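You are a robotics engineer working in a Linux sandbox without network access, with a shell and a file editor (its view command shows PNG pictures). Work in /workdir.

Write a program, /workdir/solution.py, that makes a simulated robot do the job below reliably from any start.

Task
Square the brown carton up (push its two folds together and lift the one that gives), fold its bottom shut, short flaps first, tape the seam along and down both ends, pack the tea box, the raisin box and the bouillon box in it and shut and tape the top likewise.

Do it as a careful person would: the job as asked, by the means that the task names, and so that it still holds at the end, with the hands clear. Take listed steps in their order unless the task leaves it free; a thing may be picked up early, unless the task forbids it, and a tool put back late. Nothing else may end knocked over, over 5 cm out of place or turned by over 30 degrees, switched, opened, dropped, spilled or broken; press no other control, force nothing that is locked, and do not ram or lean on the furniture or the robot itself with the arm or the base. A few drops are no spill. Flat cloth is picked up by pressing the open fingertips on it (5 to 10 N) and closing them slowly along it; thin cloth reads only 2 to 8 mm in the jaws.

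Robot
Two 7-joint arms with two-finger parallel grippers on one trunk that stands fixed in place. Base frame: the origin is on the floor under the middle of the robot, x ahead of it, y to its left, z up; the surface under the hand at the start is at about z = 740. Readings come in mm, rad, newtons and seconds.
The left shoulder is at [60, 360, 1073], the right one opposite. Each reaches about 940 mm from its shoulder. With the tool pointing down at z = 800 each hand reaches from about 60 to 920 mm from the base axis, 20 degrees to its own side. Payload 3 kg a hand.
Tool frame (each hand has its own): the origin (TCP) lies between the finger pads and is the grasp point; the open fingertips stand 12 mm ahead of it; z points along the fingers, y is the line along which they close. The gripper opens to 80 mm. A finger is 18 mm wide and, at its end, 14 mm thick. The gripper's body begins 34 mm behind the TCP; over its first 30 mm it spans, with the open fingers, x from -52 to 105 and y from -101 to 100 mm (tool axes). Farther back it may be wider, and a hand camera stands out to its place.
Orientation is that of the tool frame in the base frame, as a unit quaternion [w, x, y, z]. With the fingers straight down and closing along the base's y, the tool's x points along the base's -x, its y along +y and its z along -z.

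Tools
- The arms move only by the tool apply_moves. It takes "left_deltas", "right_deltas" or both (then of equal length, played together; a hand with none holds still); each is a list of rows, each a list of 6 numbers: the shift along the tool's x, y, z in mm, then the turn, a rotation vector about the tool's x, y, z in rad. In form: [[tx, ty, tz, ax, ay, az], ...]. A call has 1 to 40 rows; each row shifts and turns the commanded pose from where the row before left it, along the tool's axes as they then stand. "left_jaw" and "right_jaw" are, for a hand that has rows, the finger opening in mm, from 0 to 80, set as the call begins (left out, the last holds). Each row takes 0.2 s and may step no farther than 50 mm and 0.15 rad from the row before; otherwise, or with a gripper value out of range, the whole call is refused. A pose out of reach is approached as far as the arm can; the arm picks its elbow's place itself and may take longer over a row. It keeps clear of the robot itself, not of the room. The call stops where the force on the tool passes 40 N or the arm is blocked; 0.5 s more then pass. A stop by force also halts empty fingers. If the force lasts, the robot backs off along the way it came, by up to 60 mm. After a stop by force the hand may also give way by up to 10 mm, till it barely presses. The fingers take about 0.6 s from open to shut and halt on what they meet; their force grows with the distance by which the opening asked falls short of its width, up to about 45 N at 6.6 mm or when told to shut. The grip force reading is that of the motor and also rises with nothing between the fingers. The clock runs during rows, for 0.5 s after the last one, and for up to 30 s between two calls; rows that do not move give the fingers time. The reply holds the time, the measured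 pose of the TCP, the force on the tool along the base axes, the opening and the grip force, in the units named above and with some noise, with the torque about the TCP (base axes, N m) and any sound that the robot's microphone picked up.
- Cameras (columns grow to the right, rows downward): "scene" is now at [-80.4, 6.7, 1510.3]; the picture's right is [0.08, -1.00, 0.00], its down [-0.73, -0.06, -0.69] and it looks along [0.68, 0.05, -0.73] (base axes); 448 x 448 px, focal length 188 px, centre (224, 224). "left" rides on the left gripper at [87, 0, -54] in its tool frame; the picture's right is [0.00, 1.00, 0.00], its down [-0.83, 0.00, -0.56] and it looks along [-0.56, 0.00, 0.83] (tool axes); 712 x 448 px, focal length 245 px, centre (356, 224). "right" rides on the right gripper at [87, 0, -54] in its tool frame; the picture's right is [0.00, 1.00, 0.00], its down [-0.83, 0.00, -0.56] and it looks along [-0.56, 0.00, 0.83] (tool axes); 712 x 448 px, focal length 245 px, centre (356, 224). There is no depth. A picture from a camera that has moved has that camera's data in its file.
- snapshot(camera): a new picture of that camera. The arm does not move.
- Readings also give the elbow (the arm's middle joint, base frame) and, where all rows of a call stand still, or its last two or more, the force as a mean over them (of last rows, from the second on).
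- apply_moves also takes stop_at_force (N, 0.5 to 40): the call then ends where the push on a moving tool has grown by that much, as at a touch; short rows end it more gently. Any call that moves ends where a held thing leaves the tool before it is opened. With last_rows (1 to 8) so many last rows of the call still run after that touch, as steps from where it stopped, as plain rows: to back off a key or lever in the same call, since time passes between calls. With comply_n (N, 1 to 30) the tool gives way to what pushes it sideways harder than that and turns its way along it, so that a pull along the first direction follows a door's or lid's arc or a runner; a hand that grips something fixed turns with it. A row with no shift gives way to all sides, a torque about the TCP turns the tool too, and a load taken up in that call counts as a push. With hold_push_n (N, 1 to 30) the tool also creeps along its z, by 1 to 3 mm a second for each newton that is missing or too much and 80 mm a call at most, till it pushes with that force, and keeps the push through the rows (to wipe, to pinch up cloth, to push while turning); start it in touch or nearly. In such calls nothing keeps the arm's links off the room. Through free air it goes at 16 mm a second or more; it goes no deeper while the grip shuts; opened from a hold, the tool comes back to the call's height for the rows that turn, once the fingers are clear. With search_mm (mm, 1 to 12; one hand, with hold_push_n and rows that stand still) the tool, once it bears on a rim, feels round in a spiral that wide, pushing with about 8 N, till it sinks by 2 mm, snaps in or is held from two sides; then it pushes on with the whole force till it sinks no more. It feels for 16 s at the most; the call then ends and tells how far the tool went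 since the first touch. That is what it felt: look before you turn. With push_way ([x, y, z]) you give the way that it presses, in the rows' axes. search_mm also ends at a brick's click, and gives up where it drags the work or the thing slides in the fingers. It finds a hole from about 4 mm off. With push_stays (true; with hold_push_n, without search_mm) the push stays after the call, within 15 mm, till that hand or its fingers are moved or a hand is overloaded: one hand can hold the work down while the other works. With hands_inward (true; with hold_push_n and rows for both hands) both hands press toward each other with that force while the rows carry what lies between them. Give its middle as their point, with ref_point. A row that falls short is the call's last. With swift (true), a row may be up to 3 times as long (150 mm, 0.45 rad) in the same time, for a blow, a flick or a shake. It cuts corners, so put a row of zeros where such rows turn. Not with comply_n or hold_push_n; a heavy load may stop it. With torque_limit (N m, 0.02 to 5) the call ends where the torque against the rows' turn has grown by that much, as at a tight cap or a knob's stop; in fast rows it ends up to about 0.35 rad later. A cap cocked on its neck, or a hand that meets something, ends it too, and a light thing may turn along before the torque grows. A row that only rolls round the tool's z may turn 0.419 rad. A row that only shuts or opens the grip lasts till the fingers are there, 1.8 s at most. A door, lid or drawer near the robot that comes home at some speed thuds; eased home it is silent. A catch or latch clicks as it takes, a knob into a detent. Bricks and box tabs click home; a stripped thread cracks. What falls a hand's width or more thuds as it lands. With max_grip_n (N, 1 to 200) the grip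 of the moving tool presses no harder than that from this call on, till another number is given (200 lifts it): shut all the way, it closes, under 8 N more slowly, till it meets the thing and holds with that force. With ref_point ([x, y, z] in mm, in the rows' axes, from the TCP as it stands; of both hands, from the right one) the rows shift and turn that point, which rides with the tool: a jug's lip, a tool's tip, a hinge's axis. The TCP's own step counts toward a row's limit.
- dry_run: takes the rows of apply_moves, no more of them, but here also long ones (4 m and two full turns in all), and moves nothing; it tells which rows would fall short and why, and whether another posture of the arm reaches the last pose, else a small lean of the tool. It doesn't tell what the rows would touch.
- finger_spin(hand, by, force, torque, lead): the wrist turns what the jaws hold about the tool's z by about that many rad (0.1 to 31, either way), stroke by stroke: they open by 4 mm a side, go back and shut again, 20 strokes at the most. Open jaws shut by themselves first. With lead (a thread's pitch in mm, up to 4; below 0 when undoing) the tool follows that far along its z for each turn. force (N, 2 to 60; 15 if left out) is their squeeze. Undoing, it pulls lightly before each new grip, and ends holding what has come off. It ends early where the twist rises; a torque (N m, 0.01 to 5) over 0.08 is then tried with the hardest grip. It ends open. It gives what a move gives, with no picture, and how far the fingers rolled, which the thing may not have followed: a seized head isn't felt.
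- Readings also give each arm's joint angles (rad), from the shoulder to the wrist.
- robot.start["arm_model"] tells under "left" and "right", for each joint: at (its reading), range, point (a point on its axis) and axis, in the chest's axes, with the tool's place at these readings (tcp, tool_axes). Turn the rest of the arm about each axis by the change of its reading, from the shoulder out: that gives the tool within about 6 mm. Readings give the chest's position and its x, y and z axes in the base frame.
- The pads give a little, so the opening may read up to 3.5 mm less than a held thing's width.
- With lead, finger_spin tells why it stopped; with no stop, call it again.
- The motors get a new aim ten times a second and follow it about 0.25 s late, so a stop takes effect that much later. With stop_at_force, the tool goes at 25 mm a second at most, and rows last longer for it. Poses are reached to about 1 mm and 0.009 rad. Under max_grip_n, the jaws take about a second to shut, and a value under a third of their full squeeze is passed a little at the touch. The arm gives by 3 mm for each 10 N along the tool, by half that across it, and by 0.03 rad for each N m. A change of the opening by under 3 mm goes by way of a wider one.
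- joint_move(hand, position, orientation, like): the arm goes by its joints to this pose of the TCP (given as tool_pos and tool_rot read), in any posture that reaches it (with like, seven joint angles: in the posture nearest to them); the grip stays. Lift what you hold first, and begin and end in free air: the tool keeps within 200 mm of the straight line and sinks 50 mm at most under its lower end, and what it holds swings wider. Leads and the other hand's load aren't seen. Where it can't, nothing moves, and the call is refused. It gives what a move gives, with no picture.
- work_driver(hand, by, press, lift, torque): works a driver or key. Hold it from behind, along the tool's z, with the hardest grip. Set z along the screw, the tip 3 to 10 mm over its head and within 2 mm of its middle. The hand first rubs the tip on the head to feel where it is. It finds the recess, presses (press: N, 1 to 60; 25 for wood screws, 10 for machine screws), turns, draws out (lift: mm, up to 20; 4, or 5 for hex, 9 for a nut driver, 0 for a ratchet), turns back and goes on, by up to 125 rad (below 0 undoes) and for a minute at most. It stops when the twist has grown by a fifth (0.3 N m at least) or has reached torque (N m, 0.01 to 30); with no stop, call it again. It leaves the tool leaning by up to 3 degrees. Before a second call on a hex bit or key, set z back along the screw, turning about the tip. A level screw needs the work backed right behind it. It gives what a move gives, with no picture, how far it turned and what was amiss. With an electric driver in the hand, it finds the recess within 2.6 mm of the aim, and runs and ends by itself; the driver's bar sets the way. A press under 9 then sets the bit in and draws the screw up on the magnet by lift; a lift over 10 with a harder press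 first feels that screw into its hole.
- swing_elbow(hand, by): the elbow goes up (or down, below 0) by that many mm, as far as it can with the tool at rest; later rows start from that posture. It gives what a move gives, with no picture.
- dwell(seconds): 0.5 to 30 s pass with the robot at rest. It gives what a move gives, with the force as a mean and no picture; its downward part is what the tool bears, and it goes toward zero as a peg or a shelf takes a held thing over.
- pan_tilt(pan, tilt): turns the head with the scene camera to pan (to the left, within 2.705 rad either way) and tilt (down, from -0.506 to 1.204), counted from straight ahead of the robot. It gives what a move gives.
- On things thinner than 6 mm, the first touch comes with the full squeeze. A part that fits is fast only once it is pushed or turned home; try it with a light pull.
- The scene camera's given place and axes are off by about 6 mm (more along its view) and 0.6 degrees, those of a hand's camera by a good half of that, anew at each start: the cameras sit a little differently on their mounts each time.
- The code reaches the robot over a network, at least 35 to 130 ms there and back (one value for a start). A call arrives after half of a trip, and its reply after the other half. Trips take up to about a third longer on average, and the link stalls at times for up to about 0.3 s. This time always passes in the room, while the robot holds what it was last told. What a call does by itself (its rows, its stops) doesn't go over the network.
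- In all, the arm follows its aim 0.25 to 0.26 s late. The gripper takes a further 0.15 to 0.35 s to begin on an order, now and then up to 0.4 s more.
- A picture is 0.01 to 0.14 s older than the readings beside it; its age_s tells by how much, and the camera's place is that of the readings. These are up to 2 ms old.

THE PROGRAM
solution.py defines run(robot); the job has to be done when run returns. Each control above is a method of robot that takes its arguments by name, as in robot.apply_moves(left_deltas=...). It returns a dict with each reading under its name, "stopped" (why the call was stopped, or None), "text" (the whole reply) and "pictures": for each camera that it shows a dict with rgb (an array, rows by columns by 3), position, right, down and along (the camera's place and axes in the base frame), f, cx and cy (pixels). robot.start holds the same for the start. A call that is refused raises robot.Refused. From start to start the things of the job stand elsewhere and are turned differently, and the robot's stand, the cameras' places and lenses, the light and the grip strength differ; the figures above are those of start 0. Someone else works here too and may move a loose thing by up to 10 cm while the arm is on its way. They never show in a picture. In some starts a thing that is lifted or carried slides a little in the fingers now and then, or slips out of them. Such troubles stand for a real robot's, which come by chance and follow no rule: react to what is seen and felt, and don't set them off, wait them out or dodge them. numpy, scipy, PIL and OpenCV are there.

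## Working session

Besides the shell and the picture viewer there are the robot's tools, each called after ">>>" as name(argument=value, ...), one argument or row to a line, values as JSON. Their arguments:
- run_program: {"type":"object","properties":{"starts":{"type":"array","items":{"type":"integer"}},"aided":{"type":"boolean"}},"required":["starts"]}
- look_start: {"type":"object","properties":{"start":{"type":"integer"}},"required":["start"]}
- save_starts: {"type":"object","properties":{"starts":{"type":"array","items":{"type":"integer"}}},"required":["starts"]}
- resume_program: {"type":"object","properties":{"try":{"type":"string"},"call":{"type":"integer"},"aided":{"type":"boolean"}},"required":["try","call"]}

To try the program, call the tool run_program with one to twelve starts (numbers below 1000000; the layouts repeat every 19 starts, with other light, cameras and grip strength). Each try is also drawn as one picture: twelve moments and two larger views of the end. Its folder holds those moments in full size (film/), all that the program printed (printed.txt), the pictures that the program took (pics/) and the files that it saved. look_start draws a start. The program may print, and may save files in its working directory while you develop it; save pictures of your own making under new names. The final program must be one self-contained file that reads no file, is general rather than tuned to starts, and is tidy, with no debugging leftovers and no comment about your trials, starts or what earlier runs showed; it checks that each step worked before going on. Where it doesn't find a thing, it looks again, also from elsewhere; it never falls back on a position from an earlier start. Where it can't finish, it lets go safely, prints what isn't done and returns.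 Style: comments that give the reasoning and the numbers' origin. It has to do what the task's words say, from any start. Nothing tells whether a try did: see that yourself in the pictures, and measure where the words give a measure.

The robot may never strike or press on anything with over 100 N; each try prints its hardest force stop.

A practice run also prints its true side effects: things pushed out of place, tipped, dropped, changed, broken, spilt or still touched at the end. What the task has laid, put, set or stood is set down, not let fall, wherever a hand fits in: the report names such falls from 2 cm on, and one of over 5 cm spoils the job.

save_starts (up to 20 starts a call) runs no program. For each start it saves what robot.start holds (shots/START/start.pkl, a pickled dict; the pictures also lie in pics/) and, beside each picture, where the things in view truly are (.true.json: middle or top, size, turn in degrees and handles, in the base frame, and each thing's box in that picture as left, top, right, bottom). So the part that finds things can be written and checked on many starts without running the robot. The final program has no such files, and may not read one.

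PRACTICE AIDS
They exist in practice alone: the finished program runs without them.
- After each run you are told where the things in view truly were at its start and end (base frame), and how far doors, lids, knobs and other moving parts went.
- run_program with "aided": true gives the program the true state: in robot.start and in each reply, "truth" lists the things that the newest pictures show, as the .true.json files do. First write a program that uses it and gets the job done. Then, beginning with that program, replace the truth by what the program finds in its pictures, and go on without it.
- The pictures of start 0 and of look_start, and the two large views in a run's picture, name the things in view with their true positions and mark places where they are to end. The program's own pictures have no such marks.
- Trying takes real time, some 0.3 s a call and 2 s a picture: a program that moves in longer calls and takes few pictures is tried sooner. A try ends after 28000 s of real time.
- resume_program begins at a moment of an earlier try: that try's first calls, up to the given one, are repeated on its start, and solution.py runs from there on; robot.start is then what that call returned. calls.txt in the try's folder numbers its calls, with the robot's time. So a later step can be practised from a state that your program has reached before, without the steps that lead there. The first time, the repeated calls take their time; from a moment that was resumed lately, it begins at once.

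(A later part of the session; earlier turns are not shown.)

View /workdir/pics/m.png

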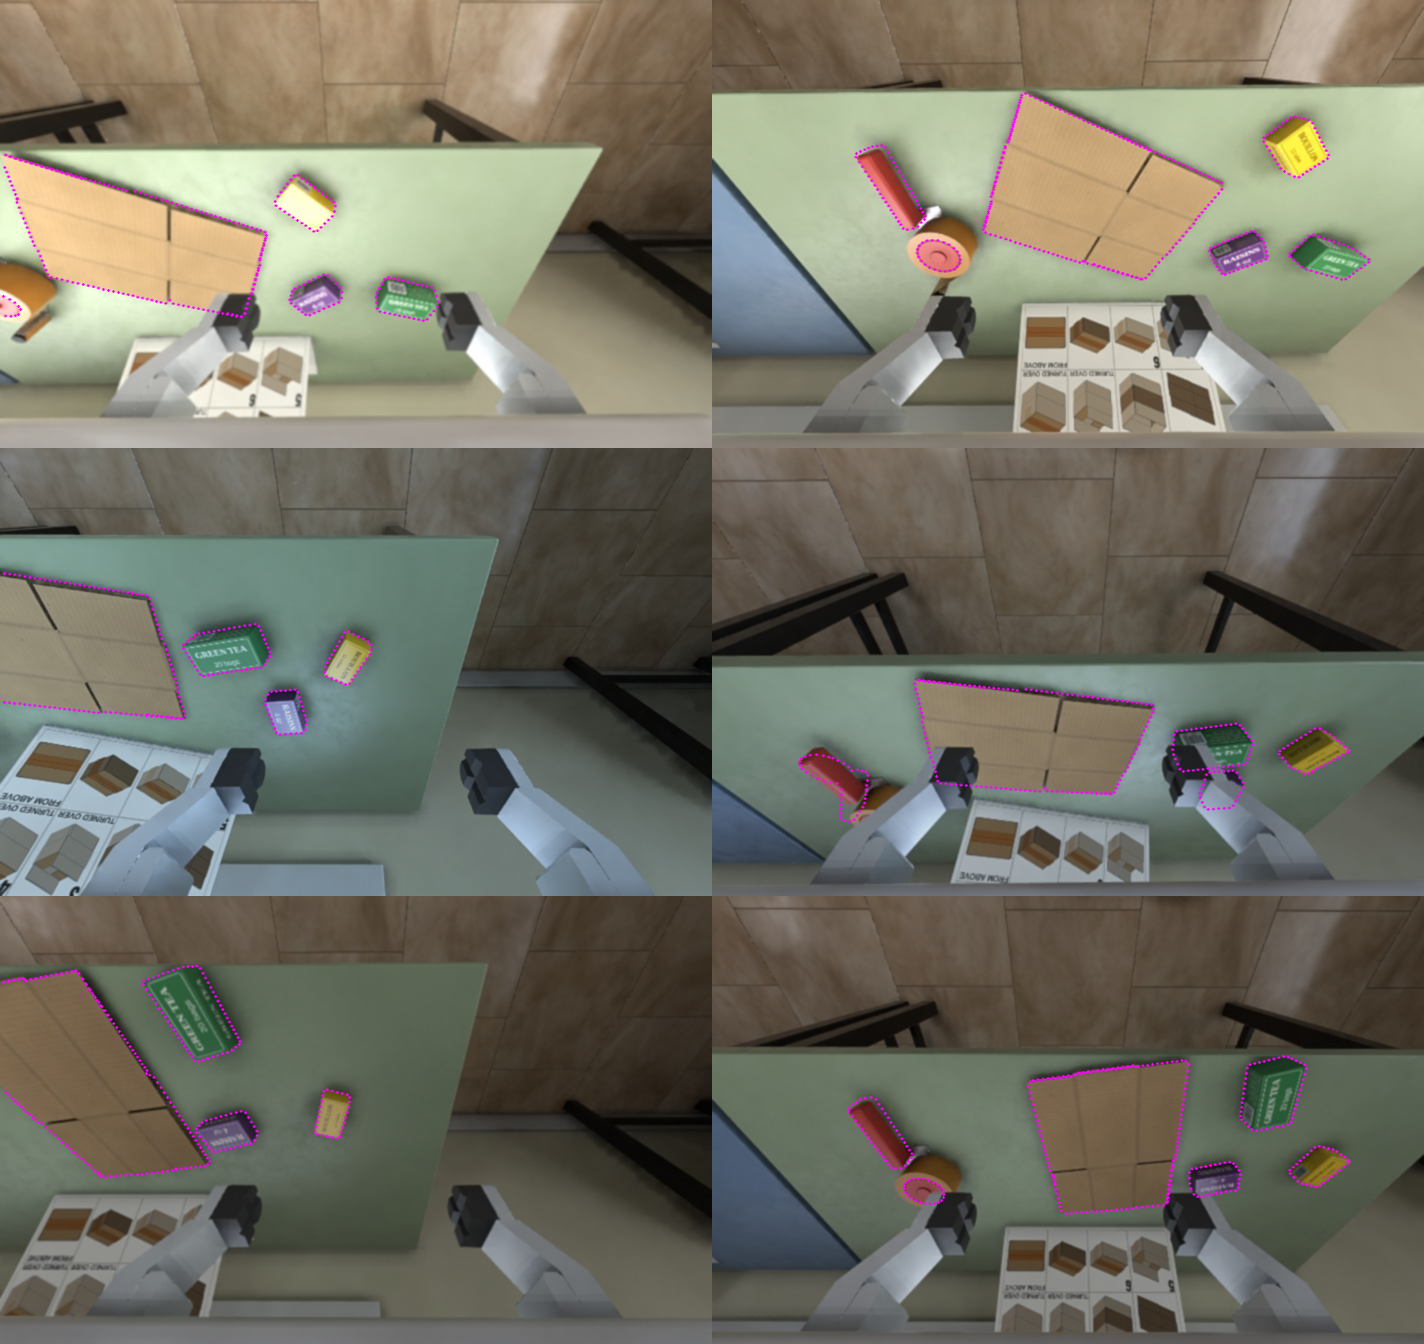

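```bash
cd /workdir && ls && ls dev src && cat src/p1_geometry.py
```

```text
dev
pics
runs
shots
solution.py
src
start0
dev:
c1.py
c2.py
dbg.py
e1.py
e10.py
e11.py
e12.py
e13.py
e14.py
e15.py
e16.py
e17.py
e18.py
e19.py
e2.py
e20.py
e21.py
e22.py
e23.py
e3.py
e4.py
e5.py
e6.py
e7.py
e8.py
e9.py
k.py
kin.py
last.sh
lastr.sh
lib0.py
mont.py
tools.py
truth.py
v1.py

src:
p1_geometry.py
p2_vision.py
"""Set up a flat carton, tape its bottom, pack three boxes in it, and shut and tape its top.

Lengths are in mm, angles in degrees, forces in N, places in the robot's base frame.
A pose is a pair (position, 3 x 3 axes).

The carton weighs under 1 N and a crease takes about 0.3 N m to bend, so one hand alone would only
shove it about. Every fold is therefore made by both hands against each other, or by one while the
other holds, and the carton is turned between steps so that the flaps in work lie left and right.
"""
import itertools
import math

import cv2
import numpy as np
from scipy.spatial.transform import Rotation

# ---------------------------------------------------------------- geometry

X, Y, Z = np.eye(3)
SIDES = {"left": 1, "right": -1}
TABLE = 740.0


def vec(*numbers):
    return np.array(numbers, float)


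def norm(v):
    return float(np.linalg.norm(v))


def sin(angle):
    return math.sin(math.radians(angle))


def cos(angle):
    return math.cos(math.radians(angle))


def wrap(angle, period=360):
    return (angle + period / 2) % period - period / 2


def span(start, end, step):
    """Even steps from start to end, both included, none longer than step."""
    return np.linspace(start, end, max(1, math.ceil(abs(end - start) / step)) + 1)


def heading(angle):
    return vec(cos(angle), sin(angle), 0)


def turn(axis, angle):
    return cv2.Rodrigues(np.asarray(axis, float) * math.radians(angle))[0]


def axes(fingers, camera_side):
    return np.column_stack([camera_side, np.cross(fingers, camera_side), fingers])


def leaning(out, lean):
    """Axes of a hand whose camera is on the side `out` and whose wrist leans that way from upright."""
    return axes(-cos(lean) * Z - sin(lean) * out, cos(lean) * out - sin(lean) * Z)


DOWN = leaning(-X, 0)


def with_point(point, R, at):
    """The pose with axes R that brings `point` of the tool frame to the place `at`."""
    return np.asarray(at, float) - R @ np.asarray(point, float), R


class Frame:
    """A place and heading on the table. Heights stay those of the base frame."""

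    def __init__(self, x, y, yaw=0.0):
        self.origin, self.yaw, self.R = vec(x, y, 0), yaw, turn(Z, yaw)

    def points(self, P):
        return self.origin + np.asarray(P, float) @ self.R.T

    def local(self, P):
        return (np.asarray(P, float) - self.origin) @ self.R

    def pose(self, pose):
        return self.points(pose[0]), self.R @ pose[1]

    def toward(self, other, part):
        x, y, _ = self.origin + part * (other.origin - self.origin)
        return Frame(x, y, self.yaw + part * (other.yaw - self.yaw))


# ---------------------------------------------------------------- the things, as sets of convex parts

CUBE = np.array(list(itertools.product((0, 1), repeat=3)), float)

# The carton is 210 x 150 mm inside, of 3.5 mm board. Heights count from the middle of its walls.
LENGTH, WIDTH, BOARD, FLAP = 210.0, 150.0, 3.5, 75.0
END, SIDE = (LENGTH + BOARD) / 2, (WIDTH + BOARD) / 2   # from the middle to a short, a long flap's crease
SHORT_CREASE, LONG_CREASE = 47.0, 51.0                  # the long flaps fold over the short ones
SEALED = LONG_CREASE + BOARD / 2                        # to the outside of a shut end
OPEN = LONG_CREASE + FLAP                               # to the edge of an open one

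BOXES = {"raisin": (85.0, 54.0, 30.0), "bouillon": (75.0, 45.0, 32.0), "tea": (105.0, 56.0, 40.0)}

# The tape gun lies on its side. Its frame has x from the handle toward the roller, and z up.
GUN_HEIGHT = 29.0                       # of that frame over the table
GUN_GRIP = vec(-45, -17.5, 0)           # on the handle, as near the centre of weight as the hand fits
GUN_ROLLER = vec(142, -50.5, 0)
ROLLER_RADIUS, HANDLE_WIDTH = 12.0, 22.0


def block(low, high):
    return np.asarray(low, float) + CUBE * np.subtract(high, low)


def drum(x, y, radius, low, high):
    return np.array([(x + radius * cos(a), y + radius * sin(a), z) for a in range(0, 360, 15) for z in (low, high)])


GUN_RED = [block((-153, -28.5, -17), (-21, -6.5, 17)), drum(38.5, 9, 37, 24, 25), drum(38.5, 9, 14, 25, 29)]
GUN_REST = [drum(38.5, 9, 53.5, -24, 24), drum(142, -50.5, ROLLER_RADIUS, -25, 25)]


class Gun:
    """State: x, y, yaw. Only the red parts are matched, since the roll has the carton's colour."""
    colour = "red"

    def __init__(self, flipped=False):
        self.flipped = flipped
        self.state, self.doubt = np.zeros(3), vec(30, 30, 15)

    def frame(self):
        return Frame(*self.state[:3])

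    def parts(self, state, shapes=GUN_RED):
        if self.flipped:
            shapes = [part * (1, -1, -1) for part in (shapes[:1] if shapes is GUN_RED else shapes)]
        return [Frame(*state).points(part + (TABLE + GUN_HEIGHT) * Z) for part in shapes]


class Box:
    """State: x, y, yaw. The size is given as it lies: length, width, height."""

    def __init__(self, name, size):
        self.colour, self.size = name, vec(*size)
        self.state, self.doubt = np.zeros(3), vec(30, 30, 20)

    def frame(self):
        return Frame(*self.state[:3])

    def parts(self, state):
        return [Frame(*state).points((CUBE - (0.5, 0.5, 0)) * self.size + TABLE * Z)]


class Carton:
    """State: x, y, yaw, the angle between its walls, and how far the four flaps in work are folded in.

    Its own axes are a (along the seam), b (across) and c (out of the end in work). Standing or
    lying, yaw is the heading of a; on end, that of c. The flaps are those at +a, -a, +b and -b.
    """
    colour = "card"
    ATTITUDES = {"standing": np.eye(3), "lying": np.column_stack([X, Z, -Y]), "on end": np.column_stack([-Z, Y, X])}

    def __init__(self, attitude, sealed, x, y, yaw, corner=90.0, flaps=(0, 0, 0, 0)):
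        self.attitude, self.sealed = attitude, sealed     # sealed: the end that is not in work is shut
        self.state = vec(x, y, yaw, corner, *flaps)
        self.doubt = vec(30, 30, 15, 5, 10, 10, 10, 10)

    def frame(self, quarter=0):
        """The carton's place; with quarter = 90, turned so that the seam runs along the frame's y."""
        x, y, yaw = self.state[:3]
        return Frame(x, y, yaw - quarter)

    @property
    def middle(self):
        """Height of the walls' middle when it stands."""
        return TABLE + (SEALED if self.sealed else OPEN)

    @property
    def rim(self):
        return self.middle + LONG_CREASE

    @property
    def flaps(self):
        return self.state[4:]

    def parts(self, state):
        a, b = X * LENGTH / 2, heading(state[3]) * WIDTH / 2
        panels = []
        for (middle, along, crease), fold in zip(
                ((a, b, SHORT_CREASE), (-a, -b, SHORT_CREASE), (b, -a, LONG_CREASE), (-b, a, LONG_CREASE)), state[4:]):
            out = vec(along[1], -along[0], 0) / norm(along)
            centre = middle + out * BOARD / 2
            panels.append((centre - crease * Z, 2 * along, BOARD * out, 2 * crease * Z))
            # The slots between the flaps take about 2.5 mm off each of their sides.
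            slotted = 2 * along * (1 - 2.5 / norm(along))
            for up, angle in ((Z, fold), (-Z, 90.0 * self.sealed)):
                panels.append((centre + crease * up, slotted, BOARD * (cos(angle) * out + sin(angle) * up),
                               FLAP * (cos(angle) * up - sin(angle) * out)))
        panels = np.array(panels)
        corners = (panels[:, :1] + (CUBE - (0.5, 0.5, 0)) @ panels[:, 1:]) @ self.ATTITUDES[self.attitude].T
        height = {"standing": self.middle, "lying": TABLE + BOARD + b[1], "on end": TABLE + BOARD + LENGTH / 2}
        return list(Frame(*state[:3]).points(corners + height[self.attitude] * Z))
```

```bash
cd /workdir && cat src/p2_vision.py && cat dev/v1.py
```

```text
# ---------------------------------------------------------------- seeing

# Colours are judged by log(R/G) and log(B/G), which shade does not change. The table is the
# reference for a camera's cast; white lies at WHITE from it. Glare only moves a colour toward
# white, so each material keeps its direction from there: (hue from, hue to, least saturation).
TABLE_CAST, WHITE = vec(-0.105, -0.165), vec(0.07, 0.16)
HUES = {"table": (227, 266, 0.07), "card": (288, 334, 0.12), "red": (336, 375, 0.33),
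        "tea": (185, 225, 0.11), "raisin": (25, 85, 0.07), "bouillon": (267, 289, 0.2)}


class View:
    """One picture, with its camera's geometry and its pixels sorted by material."""

    def __init__(self, name, picture, cast, mount):
        self.name, self.mount = name, mount
        self.eye = vec(*picture["position"])
        self.axes = np.column_stack([picture["right"], picture["down"], picture["along"]])
        self.focal, self.centre = picture["f"], vec(picture["cx"], picture["cy"]) - 0.5
        self.rgb = cv2.GaussianBlur(np.asarray(picture["rgb"], np.float32), (0, 0), 0.8)
        self.shape = self.rgb.shape[:2]
        logs = np.log(self.rgb + 4)
        chroma = logs[..., [0, 2]] - logs[..., [1]]
        self.cast = self.table_colour(chroma, cast)
        self.tint = (chroma - self.cast - WHITE).astype(np.float32)
        self.saturation = np.hypot(self.tint[..., 0], self.tint[..., 1])
        self.hue = np.degrees(np.arctan2(self.tint[..., 1], self.tint[..., 0]))

    def table_colour(self, chroma, guess):
        """The commonest colour near the guess, among unclipped pixels where the table should be."""
        x, y = self.ground(TABLE)
        bright = self.rgb.max(axis=2)
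        sample = chroma[(x > 590) & (x < 950) & (y > -750) & (y < 330) & (bright > 40) & (bright < 240)][::7]
        for radius in (0.17, 0.1, 0.06, 0.04, 0.04):
            near = sample[np.linalg.norm(sample - guess, axis=1) < radius]
            if len(near) > 150:
                guess = np.median(near, axis=0)
        return guess

    def camera(self):
        """Place and axes of the camera, corrected by how it sits on its mount."""
        return self.eye + self.axes @ self.mount[:3], self.axes @ cv2.Rodrigues(np.radians(self.mount[3:]))[0]

    def project(self, points):
        eye, R = self.camera()
        seen = (points - eye) @ R
        return self.centre + self.focal * seen[..., :2] / np.maximum(seen[..., 2:], 1.0)

    def ground(self, height):
        """x and y at which each pixel's ray comes down to that height."""
        eye, R = self.camera()
        rows, columns = np.indices(self.shape, dtype=np.float32)
        u, v = (columns - self.centre[0]) / self.focal, (rows - self.centre[1]) / self.focal
        ray = [R[i, 0] * u + R[i, 1] * v + R[i, 2] for i in range(3)]
        reach = (height - eye[2]) / np.minimum(ray[2], -1e-3)
        return eye[0] + reach * ray[0], eye[1] + reach * ray[1]

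    def mask(self, colour):
        low, high, saturation = HUES[colour]
        return ((self.hue - low) % 360 < high - low) & (self.saturation > saturation)

    def evidence(self, colour):
        """1 on that colour, 0 on others, and in between on what is grey: print, glare or the robot."""
        return np.where(self.mask(colour), 1, np.where(self.saturation < 0.07, 0.3, 0)).astype(np.float32)

    def read(self, image, pixels, outside=0.0):
        flat = np.asarray(pixels, np.float32).reshape(-1, pixels.shape[-2], 2)
        values = cv2.remap(image, flat, None, cv2.INTER_LINEAR, borderValue=(outside,) * 3)
        return values.reshape(pixels.shape[:-1] + image.shape[2:])

    def holds(self, pixels, border=3):
        return np.all((pixels > border) & (pixels < vec(*self.shape[::-1]) - border - 1), axis=-1)


def outline(view, parts, spacing=5.0):
    """Points on the outline of the parts in a view: their two corners, the share of the second, the normal."""
    pixels = view.project(np.vstack(parts))
    hulls, first = [], 0
    for part in parts:
        hulls.append(first + cv2.convexHull(pixels[first:first + len(part)].astype(np.float32), returnPoints=False)[:, 0])
        first += len(part)
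    start, end = np.concatenate(hulls), np.concatenate([np.roll(hull, -1) for hull in hulls])
    edges = pixels[end] - pixels[start]
    lengths = np.maximum(np.linalg.norm(edges, axis=1), 1e-6)
    normals = edges[:, ::-1] * (1, -1) / lengths[:, None]
    counts = np.minimum(np.round(lengths / spacing), 60).astype(int)
    edge = np.repeat(np.arange(len(counts)), counts)
    share = np.concatenate([(np.arange(n) + 0.5) / max(n, 1) for n in counts])[:, None]
    corners = np.vstack(parts)
    at = view.project(corners[start[edge]] * (1 - share) + corners[end[edge]] * share)
    keep = view.holds(at)
    bounds = np.cumsum([0] + [len(hull) for hull in hulls[:-1]])
    for beyond in (1.0, 4.0):
        depth = (at + beyond * normals[edge]) @ normals.T - np.sum(pixels[start] * normals, axis=1)
        keep &= np.maximum.reduceat(depth, bounds, axis=1).min(axis=1) > 0 if len(at) else keep
    return start[edge][keep], end[edge][keep], share[keep], normals[edge][keep], at[keep]


def find_edges(view, evidence, at, normals, reach):
    """How far along each normal the colour ends, in pixels, and whether it clearly does."""
    steps = np.arange(-reach - 4, reach + 4.5, 1.0)
    profile = view.read(evidence, at[:, None] + steps[:, None] * normals[:, None], np.nan)
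    drop = np.nan_to_num(sum(profile[:, 4 - k:len(steps) - 4 - k] - profile[:, 4 + k:len(steps) - 4 + k]
                             for k in range(1, 5)) / 4)
    best = np.argmax(drop * (1 - 0.3 * (steps[4:-4] / reach) ** 2), axis=1)
    found = drop[np.arange(len(at)), best] > 0.4
    # Colour bleeds a little across an edge; the edge itself is where the picture changes fastest.
    fine = steps[4:-4][best][:, None] + np.arange(-2.25, 2.3, 0.5)
    change = np.sum(np.diff(view.read(view.rgb, at[:, None] + fine[..., None] * normals[:, None]), axis=1) ** 2, axis=2)
    weight = change ** 2 + 1e-6
    return np.sum(weight * (fine[:, 1:] - 0.25), axis=1) / weight.sum(axis=1), found


def fit(things, views, reaches=(14, 10, 6, 4, 3, 3), mounts=()):
    """Moves the things, and the given camera mounts, till the outlines lie on the pictures' edges.

    Returns the share of outline points that then lie on an edge.
    """
    unknowns = [thing.state for thing in things] + list(mounts)
    # A hand's camera sits about 3.5 mm and 0.35 degrees off its stated place.
    doubt = np.concatenate([thing.doubt for thing in things] + [vec(3, 3, 3, 0.3, 0.3, 0.3)] * len(mounts))
    prior = np.concatenate(unknowns)
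    slots = [(array, i) for array in unknowns for i in range(len(array))]
    evidence = {(thing, view): view.evidence(thing.colour) for thing in things for view in views}
    matches = []

    def misses():
        corners = {thing: np.vstack(thing.parts(thing.state)) for thing in things}
        return np.concatenate([
            np.sum((view.project(corners[thing][a] * (1 - share) + corners[thing][b] * share) - edge) * normals, axis=1)
            for thing, view, a, b, share, normals, edge in matches])

    for reach in reaches:
        matches, total = [], 0
        for thing, view in evidence:
            a, b, share, normals, at = outline(view, thing.parts(thing.state))
            if len(at):
                offset, ok = find_edges(view, evidence[thing, view], at, normals, reach)
                matches.append((thing, view, a[ok], b[ok], share[ok], normals[ok], (at + offset[:, None] * normals)[ok]))
                total += len(at)
        if sum(len(match[2]) for match in matches) < 8:
            return 0.0
        miss, slopes = misses(), []
        for array, i in slots:
            array[i] += 0.01
            slopes.append((misses() - miss) / 0.01)
            array[i] -= 0.01
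        slopes, step = np.array(slopes).T, np.zeros(len(slots))
        for tolerance in (reach, reach / 2, reach / 3, reach / 3):
            # Neighbouring points err alike, so each counts as a measurement good to about 2 pixels.
            weighted = slopes.T * (0.25 / (1 + ((miss + slopes @ step) / tolerance) ** 2) ** 2)
            step = np.linalg.solve(weighted @ slopes + np.diag(doubt ** -2.0),
                                   (prior - np.concatenate(unknowns)) / doubt ** 2 - weighted @ miss)
        for (array, i), change in zip(slots, step):
            array[i] += change
    return float(np.sum(np.abs(misses()) < 2.0)) / total


def search(thing, views, radius, yaws):
    """Puts the thing at the place and heading, around its present ones, where most of it has its colour."""
    chance = np.random.default_rng(0)
    parts = thing.parts(thing.state)
    body = thing.frame().local(np.vstack([chance.dirichlet(np.full(len(part), 1.2 / len(part)), 180 // len(parts)) @ part
                                          for part in parts]))
    steps = np.linspace(-radius, radius, 21)
    shifts = np.array([(x, y, 0) for x in steps for y in steps]) + thing.frame().origin
    images = [cv2.GaussianBlur(view.evidence(thing.colour), (0, 0), 3) for view in views]
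    yaws = thing.state[2] + np.asarray(yaws, float)
    scores = np.array([sum(view.read(image, view.project(shifts[:, None] + body @ turn(Z, yaw).T), 0.3).mean(axis=1)
                           for view, image in zip(views, images)) for yaw in yaws])
    k, i = np.unravel_index(np.argmax(scores), scores.shape)
    thing.state[:3] = shifts[i, 0], shifts[i, 1], yaws[k]


def patch(views, colour, height, size, table):
    """Where on the table the views show most of a colour within a square of that size, and how much."""
    cell = 5.0
    x, y = np.meshgrid(np.arange(table.front, table.front + 480, cell), np.arange(table.left - 1320, table.left, cell))
    grid = np.dstack([x, y, np.full(x.shape, height)])
    votes, looks = np.zeros(x.shape, np.float32), np.zeros(x.shape, np.float32)
    for view in views:
        pixels = view.project(grid)
        votes += view.read(view.mask(colour) * np.minimum(view.saturation / 0.3, 1), pixels)
        looks += view.holds(pixels)
    cells = int(size / cell) | 1
    density = cv2.GaussianBlur(votes / np.maximum(looks, 1), (0, 0), cells / 3, borderType=cv2.BORDER_CONSTANT)
    best = np.unravel_index(np.argmax(density), density.shape)
    return vec(x[best], y[best]), float(density[best])


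class Table:
    """The table's front edge (x) and left edge (y), found where its colour ends."""

    def __init__(self, views):
        x, y = np.meshgrid(np.arange(420, 760, 2.0), np.arange(-400, 700, 2.0), indexing="ij")
        grid = np.dstack([x, y, np.full(x.shape, TABLE)])
        votes = sum(view.read(view.mask("table").astype(np.float32), view.project(grid)) for view in views)
        green = votes / np.maximum(sum(view.holds(view.project(grid)) for view in views), 1)
        rows = green[:, y[0] < 300].mean(axis=1)
        self.front = float(x[np.argmax(rows[8:] - rows[:-8]) + 4, 0])
        columns = green[(x[:, 0] > self.front + 10) & (x[:, 0] < self.front + 70)].mean(axis=0)
        self.left = float(y[0, np.argmax(np.cumsum((columns - 0.5) * (y[0] > 150)))])

import sys,time; sys.path.insert(0,'/workdir/dev')
from tools import load; from truth import *
for f in ('p1_geometry','p2_vision'): exec(open(f'/workdir/src/{f}.py').read())
np.set_printoptions(precision=1,suppress=True,linewidth=200)
def draw(v,things):
    im=np.clip(v.rgb,0,255).astype(np.uint8)[:,:,::-1].copy()
    for t in things:
        for p in outline(v,t.parts(t.state))[4]: cv2.circle(im,(int(round(p[0]*4)),int(round(p[1]*4))),3,(255,0,255),-1,cv2.LINE_AA,2)
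    return im
if __name__=='__main__':
  ims=[]
  for s in map(int,sys.argv[1:]):
    t0=time.time(); T=layout(s); M={c:np.zeros(6) for c in SIDES}
    V=[View(c,load(f'/workdir/shots/{s}/pics/000_{c}'),TABLE_CAST,M[c]) for c in SIDES]
    tb=Table(V); o=f'{s} tab {tb.front:.0f} {tb.left:.0f}'; th=[]
    def rep(t,e,per,off=0):
        if e is None: return f' {t.state[:3].round()}'
        c=vec(*e['centre'])+off*heading(e['yaw']); return ' (%.0f %.0f %.0f)'%(*(t.state[:2]-c[:2]),wrap(t.state[2]-e['yaw'],per))
    c=Carton('lying',False,*patch(V,'card',747,260,tb)[0],60,178); c.doubt[3:]=0.01; search(c,V,60,range(-90,90,6)); th.append(c)
    g=Gun(); g.state[:2]=patch(V,'red',785,120,tb)[0]; search(g,V,110,range(-180,180,8)); th.append(g)
    for n,sz in BOXES.items():
        b=Box(n,sz); b.state[:2],d=patch(V,n,760,60,tb); search(b,V,30,range(0,180,10)); th.append(b)
    for t in th: fit([t],V)
    q=fit(th,V,(8,6,4,3),list(M.values())); o+=f' q{q:.2f}'
    for t,n,per,off in zip(th,('brown carton','red tape gun','raisin box','bouillon box','tea box'),(180,360,180,180,180),(75,0,0,0,0)):
        o+=f' | {fit([t],V,(3,)):.2f}'+rep(t,T.get(n),per,off)
    print(o,f'{time.time()-t0:.1f}s'); ims.append(np.hstack([draw(v,th) for v in V]))
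  cv2.imwrite('/workdir/pics/m.png',np.vstack(ims[:3]))
```

```bash
cd /workdir/dev && for f in lib0.py dbg.py c1.py c2.py last.sh truth.py mont.py; do echo "#### $f"; cat $f; done
```

```text
#### lib0.py
import math
import numpy as np
import cv2
from scipy.spatial.transform import Rotation as Rot

X, Y, Z = np.eye(3)
HANDS = ("left", "right")
np.set_printoptions(precision=1, suppress=True, linewidth=200)


def vec(*a):
    return np.array(a, float)


def unit(v):
    v = np.asarray(v, float)
    return v / np.linalg.norm(v)


def turn(axis, deg):
    return Rot.from_rotvec(unit(axis) * math.radians(deg)).as_matrix()


def axes(z, x):
    """Tool axes with the fingers along z and the camera's side (tool x) toward x."""
    z = unit(z)
    x = unit(np.asarray(x, float) - z * np.dot(x, z))
    return np.column_stack([x, np.cross(z, x), z])


def quat(R):
    q = Rot.from_matrix(R).as_quat()
    return [float(q[3]), float(q[0]), float(q[1]), float(q[2])]


DOWN = axes(-Z, -X)


class Rig:
    def __init__(self, robot):
        self.robot = robot
        self.r = robot.start
        self.cmd = {h: self.pose(h) for h in HANDS}
        self.truth = {}
        self.strict = True
        self.note(robot.start)

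    def note(self, r):
        if "left_tool_pos" in r:
            self.r = r
        t = r.get("truth")
        if t:
            for e in (t["things"] if isinstance(t, dict) else t):
                e = dict(e); e["t"] = self.r["time"]
                self.truth[e["name"]] = e
        return r

    def pose(self, h):
        w, x, y, z = self.r[h + "_tool_rot"]
        return vec(*self.r[h + "_tool_pos"]), Rot.from_quat([x, y, z, w]).as_matrix()

    def force(self, h):
        return vec(*self.r[h + "_wrist_force"])

    def width(self, h):
        return self.r[h + "_width"]

    def move(self, left=None, right=None, step=30.0, spin=0.12, jaws=None, rest=0, **opt):
        ways = {h: ([w] if isinstance(w, tuple) else list(w)) for h, w in zip(HANDS, (left, right)) if w is not None}
        track = {h: [self.cmd[h]] for h in ways}
        for i in range(max(len(w) for w in ways.values())):
            legs, n = {}, 1
            for h, w in ways.items():
                p0, R0 = track[h][-1]
                p1, R1 = w[min(i, len(w) - 1)]
                p1 = p0 if p1 is None else np.asarray(p1, float)
                R1 = R0 if R1 is None else R1
                rv = Rot.from_matrix(R0.T @ R1).as_rotvec()
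                legs[h] = p0, R0, p1 - p0, rv
                n = max(n, math.ceil(np.linalg.norm(p1 - p0) / step - 1e-6), math.ceil(np.linalg.norm(rv) / spin - 1e-6))
            for h, (p0, R0, d, rv) in legs.items():
                track[h] += [(p0 + d * k / n, R0 @ Rot.from_rotvec(rv * k / n).as_matrix()) for k in range(1, n + 1)]
        for h in track:
            track[h] += [track[h][-1]] * rest
        total = len(next(iter(track.values()))) - 1
        for a in range(0, total, 40):
            args = dict(opt)
            for h, t in track.items():
                part = t[a:a + 41]
                args[h + "_deltas"] = [[float(v) for v in (*(R0.T @ (p1 - p0)), *Rot.from_matrix(R0.T @ R1).as_rotvec())]
                                       for (p0, R0), (p1, R1) in zip(part, part[1:])]
                self.cmd[h] = part[-1]
                if jaws and h in jaws and a == 0:
                    args[h + "_jaw"] = float(jaws[h])
            r = self.note(self.robot.apply_moves(**args))
            short = "out of reach" in r["text"]
            if r["stopped"] or short or "hold_push_n" in opt or "comply_n" in opt:
                for h in track:
                    self.cmd[h] = self.pose(h)
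            if (short or r["stopped"]) and "stop_at_force" not in opt and self.strict:
                self.say("ABORT")
                raise RuntimeError("abort")
            if r["stopped"]:
                break
        return r

    def go(self, h, p=None, R=None, jaw=None, **opt):
        return self.move(**{h: (p, R)}, jaws=None if jaw is None else {h: jaw}, **opt)

    def by(self, h, d, **opt):
        return self.go(h, self.cmd[h][0] + np.asarray(d, float), **opt)

    def jaw(self, h, w, **opt):
        return self.go(h, jaw=w, **opt)

    def jmove(self, h, p, R, like=None):
        a = dict(hand=h, position=[float(v) for v in p], orientation=quat(R))
        if like is not None:
            a["like"] = [float(v) for v in like]
        r = self.note(self.robot.joint_move(**a))
        self.cmd[h] = self.pose(h) if r["stopped"] else (np.asarray(p, float), R)
        return r

    def snap(self, cam):
        r = self.note(self.robot.snapshot(camera=cam))
        return r["pictures"][cam]

    def say(self, tag, hands=HANDS):
        s = f"[{self.r['time']:.1f}] {tag}:"
        for h in ([hands] if isinstance(hands, str) else hands):
            p, R = self.pose(h)
            s += f" {h[0].upper()} p{p} e{p - self.cmd[h][0]} a{math.degrees(Rot.from_matrix(R.T @ self.cmd[h][1]).magnitude()):.1f} F{self.force(h)} w{self.width(h)}"
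        if self.r["stopped"]:
            s += " STOP " + str(self.r["stopped"])[:150]
        for k in self.r:
            if "sound" in k or "hear" in k:
                s += f" {k}={self.r[k]}"
        print(s)


CAM_AT = vec(87, 0, -54)
CAM_AXES = np.column_stack([Y, unit([-0.8275, 0, -0.5614]), unit([-0.5614, 0, 0.8275])])


def camera_pose(eye, aim, hand_side):
    """Tool pose that puts the hand's camera at eye, looking at aim; the fingers lie toward hand_side."""
    along = unit(np.subtract(aim, eye))
    down = unit(hand_side - along * np.dot(hand_side, along))
    R = np.column_stack([np.cross(down, along), down, along]) @ CAM_AXES.T
    return np.asarray(eye, float) - R @ CAM_AT, R


def tip(P, R, at):
    return np.asarray(P, float) - R @ vec(*at), R
#### dbg.py

import builtins
_log = open("log.txt", "w", buffering=1)
def print(*a):
    builtins.print(*a, file=_log)
_last = {}
def tr(g, full=False):
    s = ""
    for k, e in sorted(g.truth.items()):
        if e["t"] != g.r["time"]:
            continue
        if k.endswith(("back wall", "right wall")) and g.truth.get("brown carton left wall", {}).get("t") == e["t"]:
            continue
        if "now" in e:
            v = "".join(w[0] for w in k.split()[2:]).upper().replace("BF", "b").replace("TF", "t") + f"={round(e['now'])} "
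        elif k not in ("leaflet", "brown carton inside") and not (k == "red tape gun" and e["centre"][2] > 800):
            v = f"{k.split()[-1 if 'box' not in k else 0]}{[int(v) for v in e.get('centre', e.get('top'))]}y{e.get('yaw', 0):.0f}{'t%s' % e['tilt'] if e.get('tilt') else ''}".replace(" ", "") + " "
        else:
            continue
        if full or _last.get(k) != v:
            s += v
        _last[k] = v
    return s
def iv(v):
    return "(" + ",".join(str(int(round(x))) for x in v) + ")"
def say(self, tag, hands=HANDS):
    s = f"[{self.r['time']:.0f}#{self.n}] {tag}:"
    for h in ([hands] if isinstance(hands, str) else hands):
        p, R = self.pose(h)
        a = math.degrees(Rot.from_matrix(R.T @ self.cmd[h][1]).magnitude())
        e = p - self.cmd[h][0]
        s += f" {h[0].upper()}{iv(p)}" + (f"e{iv(e)}" if np.linalg.norm(e) > 3 else "") + (f"a{a:.0f}" if a > 1.5 else "") + f"F{iv(self.force(h))}w{self.width(h):.0f}"
    if self.r["stopped"]:
        t = str(self.r["stopped"])
        s += " TOUCH" if "as much as was asked" in t else " STOP " + t[:130]
    for k in self.r:
        if "sound" in k or "hear" in k or "short" in k:
            s += f" {k}={self.r[k]}"
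    print(s + " | " + tr(self))
Rig.say = say
_note = Rig.note
Rig.n = -1
def note(self, r):
    self.n += 1
    ex = [l for l in r.get("text", "").split("\n") if l and l != "taken" and not any(l.startswith(k) for k in ("stops so far", "time:", "left_", "right_", "chest", "head pan", "left joints allow", "right joints allow")) and "as much as was asked" not in l and not l.startswith("heard")]
    if ex and r is not self.robot.start:
        print("    >>", " / ".join(ex)[:330])
    return _note(self, r)
Rig.note = note
#### c1.py

def flat(deg): return vec(math.cos(math.radians(deg)),math.sin(math.radians(deg)),0)
def leaning(out,lean):
    t=math.radians(lean); return axes(-math.cos(t)*Z-math.sin(t)*out,out)
def pair(C,n,s,z,lean,at):
    return {h:tip(vec(C[0],C[1],z)+k*s*n,leaning(k*n,lean),at) for h,k in (('left',1),('right',-1))}
def chain(ps): return {h:[p[h] for p in ps] for h in ps[0]}
def cframe(g):
    T=g.truth; a=T['brown carton']; u=flat(a['yaw']); 
    L,R=vec(*T['brown carton left wall']['centre']),vec(*T['brown carton right wall']['centre'])
    return (L+R)/2,u
def fold_pose(C,n,a,zh,phi,r,lean):
    t=math.radians(phi); b=math.radians(lean)
    if phi<-lean:
        return pair(C,n,a-75*math.sin(t)+2*math.cos(t),zh+75*math.cos(t)+2*math.sin(t),lean,(-9,0,12-(75-r)))
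    return pair(C,n,a-r*math.sin(t)+2*math.cos(t),zh+r*math.cos(t)+2*math.sin(t),lean,(-9 if phi<90-lean else 9,0,12))
def flare_pose(C,n,a,zh,phi,r,lean=10):
    t=math.radians(phi)
    return pair(C,n,a+r*math.sin(t)-2*math.cos(t),zh+r*math.cos(t)+2*math.sin(t),lean,(9,0,12))
SIDES=(('left',1),('right',-1))
def long_pair(C,s,z,side,lean=25,dy=25):
    # left hand: far flap; right hand: near flap. side=+1: finger outside the flap, -1: inside
    return {h:tip(vec(C[0]+k*(s+side*14),C[1]+k*dy,z),leaning(k*Y,lean),(9,0,12)) for h,k in SIDES}
def long_at(C,zh,phi,r,side,**k):
    t=math.radians(phi); return long_pair(C,76.5-r*math.sin(t)+side*2*math.cos(t),zh+r*math.cos(t)+side*2*math.sin(t),side,**k)
def short_pair(C,s,z,lean,edge=-1,dx=30):
    return {h:tip(vec(C[0]+dx,C[1]+k*s,z),turn(X,-k*lean)@DOWN,(0,k*14*edge,12)) for h,k in SIDES}
def short_at(C,zh,phi,r,lean):
    t=math.radians(phi); return short_pair(C,106.5-r*math.sin(t)+2*math.cos(t),zh+r*math.cos(t)+2*math.sin(t),lean,-1 if phi<90-lean else 1)
TIPS=np.array([(a,b,12) for a in (-9,9) for b in (-14,14)],float)
def onto(P,R,m):
    # closed fingertips, their middle over P, just touching the plane through P with the normal m
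    w=TIPS@R.T; mid=R@vec(0,0,12)
    return np.asarray(P,float)-mid+m*((mid-w)@m).max(),R
def short2(C,zh,phi,r,lean=45,roll=28,dx=10):
    t=math.radians(phi); o={}
    for h,k in SIDES:
        m=vec(0,k*math.cos(t),math.sin(t)); d=vec(0,-k*math.sin(t),math.cos(t))
        o[h]=onto(vec(C[0]+dx,C[1]+k*106.5,zh)+r*d+2*m,turn(X,-k*lean)@turn(Z,-k*roll)@DOWN,m)
    return o
def finger_on(P,R,m,ys):
    T=np.array([(a,b,12) for a in (-9,9) for b in ys],float)@R.T; mid=T.mean(0)
    return np.asarray(P,float)-mid+m*((mid-T)@m).max(),R
def on_flap(H,n,phi,r,R,ys):
    t=math.radians(phi); m=math.cos(t)*n+math.sin(t)*Z; d=-math.sin(t)*n+math.cos(t)*Z
    return finger_on(H+r*d+2*m,R,m,ys)
def edge_fold(H,n,phi,lean=55,pre=4,over=14):
    R=leaning(n,lean); t=math.radians(phi); m=math.cos(t)*n+math.sin(t)*Z; d=-math.sin(t)*n+math.cos(t)*Z
    if phi<=90-lean+10: return tip(H+(75-pre)*d+2*m,R,(-9,0,12-over))
def gp(x,z,lam=40,y=2): return tip([x,y,z],turn(Y,-lam)@axes(Y,Z),(-187,-33,0))
def hold_pose(x,y,z,yaw,lean=45): return tip([x,y,z],leaning(flat(90+yaw),lean),(9,0,12))
#### c2.py

def flat(deg): return vec(math.cos(math.radians(deg)),math.sin(math.radians(deg)),0)
def sin(d): return math.sin(math.radians(d))
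def cos(d): return math.cos(math.radians(d))
def leaning(out,lean): return axes(-cos(lean)*Z-sin(lean)*out,out)
SIDES=(('left',1),('right',-1))
def chain(ps): return {h:[p[h] for p in ps] for h in ps[0]}
class Frame:
    def __init__(s,x,y,yaw=0): s.p=vec(x,y,0); s.R=turn(Z,yaw); s.yaw=yaw
    def __call__(s,pose): return s.p+s.R@pose[0], s.R@pose[1]
FINGER=np.array([(a,b*np.interp(c,[-22,-5],[25,14]),c) for a in (-9,9) for b in (-1,1) for c in np.arange(-34,12.1,0.5)])
def at_flap(H,n,phi,r,R,side=1):
    d=-sin(phi)*n+cos(phi)*Z; m=side*(cos(phi)*n+sin(phi)*Z)
    mid=R@vec(0,0,12); rel=FINGER@R.T-mid; rel=rel[r+rel@d<=75]
    return H+r*d+((-rel@m).max()+2)*m-mid,R
def clamp(F,x,z,half,psi,lean=45):
    return {h:F(tip(vec(x,s*half,z),turn(Y,psi)@leaning(s*Y,lean),(-9,0,12))) for h,s in SIDES}
def gp(x,z,lam=40,y=2): return tip([x,y,z],turn(Y,-lam)@axes(Y,Z),(-187,-33,0))
def hold_pose(x,y,z,yaw,lean=45): return tip([x,y,z],leaning(flat(90+yaw),lean),(9,0,12))
def where(g):
    g.snap('scene'); T=g.truth
    L,R=vec(*T['brown carton left wall']['centre']),vec(*T['brown carton right wall']['centre'])
    if T['brown carton left wall']['t']!=g.r['time'] or T['brown carton right wall']['t']!=g.r['time']: print('   (stale)')
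    c=(L+R)/2; d=L-R; yaw=(math.degrees(math.atan2(d[1],d[0]))+45)%90-45
    print('   at',c,round(yaw,1)); return Frame(c[0],c[1],yaw)
def longs(F,zh,phi,r,side,lean,dz=0): return {h:F(at_flap(vec(0,s*76.5,zh+dz),s*Y,phi,r,leaning(s*Y,lean),side)) for h,s in SIDES}
def shorts(F,zh,phi,r,side,dz=0):
    s_=106.5-r*sin(phi)+side*11
    L=(np.interp(s_,[70,180],[22,-4]),28)
    return {h:F(at_flap(vec(s*106.5,0,zh-4+dz),s*X,phi,r,leaning(s*X,l),side)) for (h,s),l in zip(SIDES,L)}
def sides(F,half,zh,phi,r,side,lean,dz=0): return {h:F(at_flap(vec(0,s*half,zh+dz),s*Y,phi,r,leaning(s*Y,lean),side)) for h,s in SIDES}
def pinch(F,a,z): return F((76.5*flat(a)+z*Z,turn(Z,a+90)@DOWN))
def ends(F,zh,phi,r,dz=0,out=0): return {h:F(at_flap(vec(10,s*(106.5+out),zh-4+dz),s*Y,phi,r,turn(X,-s*45)@turn(Z,-s*28)@DOWN)) for h,s in SIDES}
#### last.sh
#!/bin/bash
# last.sh N cols scale : log + montage of last N pics
cd /workdir; date +%T; d=$(ls -d runs/* | tail -1); echo $d; tail -1 $d/calls.txt; cat $(find $d -name log.txt)
rm -f pics/m.png
if [ -n "$1" ]; then dev/mont.py m ${2:-2} ${3:-0.8} $(ls $d/pics/*.png | tail -$1); fi
#### truth.py
import json,glob,math,numpy as np
def layout(s):
    T={}
    for k in (s%19,s%19+19):
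        for f in glob.glob(f'/workdir/shots/{k}/pics/*.true.json'):
            for e in json.load(open(f))['things']: T[e['name']]=e
    return T
def corners(e,lo,hi):
    a=math.radians(e['yaw']); R=np.array([[math.cos(a),-math.sin(a),0],[math.sin(a),math.cos(a),0],[0,0,1]])
    return np.array(e['centre'])+np.array([(x,y,z) for x in (lo[0],hi[0]) for y in (lo[1],hi[1]) for z in (lo[2],hi[2])])@R.T
#### mont.py
#!/usr/bin/env python3
# mont.py out cols scale files...   (file may end with :x0,y0,x1,y1 and/or :r to rotate 180)
import sys,cv2,numpy as np,os
out,cols,sc=sys.argv[1],int(sys.argv[2]),float(sys.argv[3])
ims=[]
for f in sys.argv[4:]:
    a=f.split(':'); im=cv2.imread(a[0])
    for o in a[1:]:
        if o=='r': im=im[::-1,::-1].copy()
        else:
            x0,y0,x1,y1=map(int,o.split(',')); im=im[y0:y1,x0:x1]
    im=cv2.resize(im,None,fx=sc,fy=sc,interpolation=cv2.INTER_CUBIC if sc>1 else cv2.INTER_AREA)
    cv2.putText(im,os.path.basename(a[0])[:-4],(3,12),0,0.45,(0,255,255),1)
    ims.append(im)
h=max(i.shape[0] for i in ims);w=max(i.shape[1] for i in ims)
rows=(len(ims)+cols-1)//cols
M=np.zeros((rows*h,cols*w,3),np.uint8)
for k,i in enumerate(ims): M[k//cols*h:k//cols*h+i.shape[0],k%cols*w:k%cols*w+i.shape[1]]=i
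cv2.imwrite('/workdir/pics/'+out+'.png',M)
```

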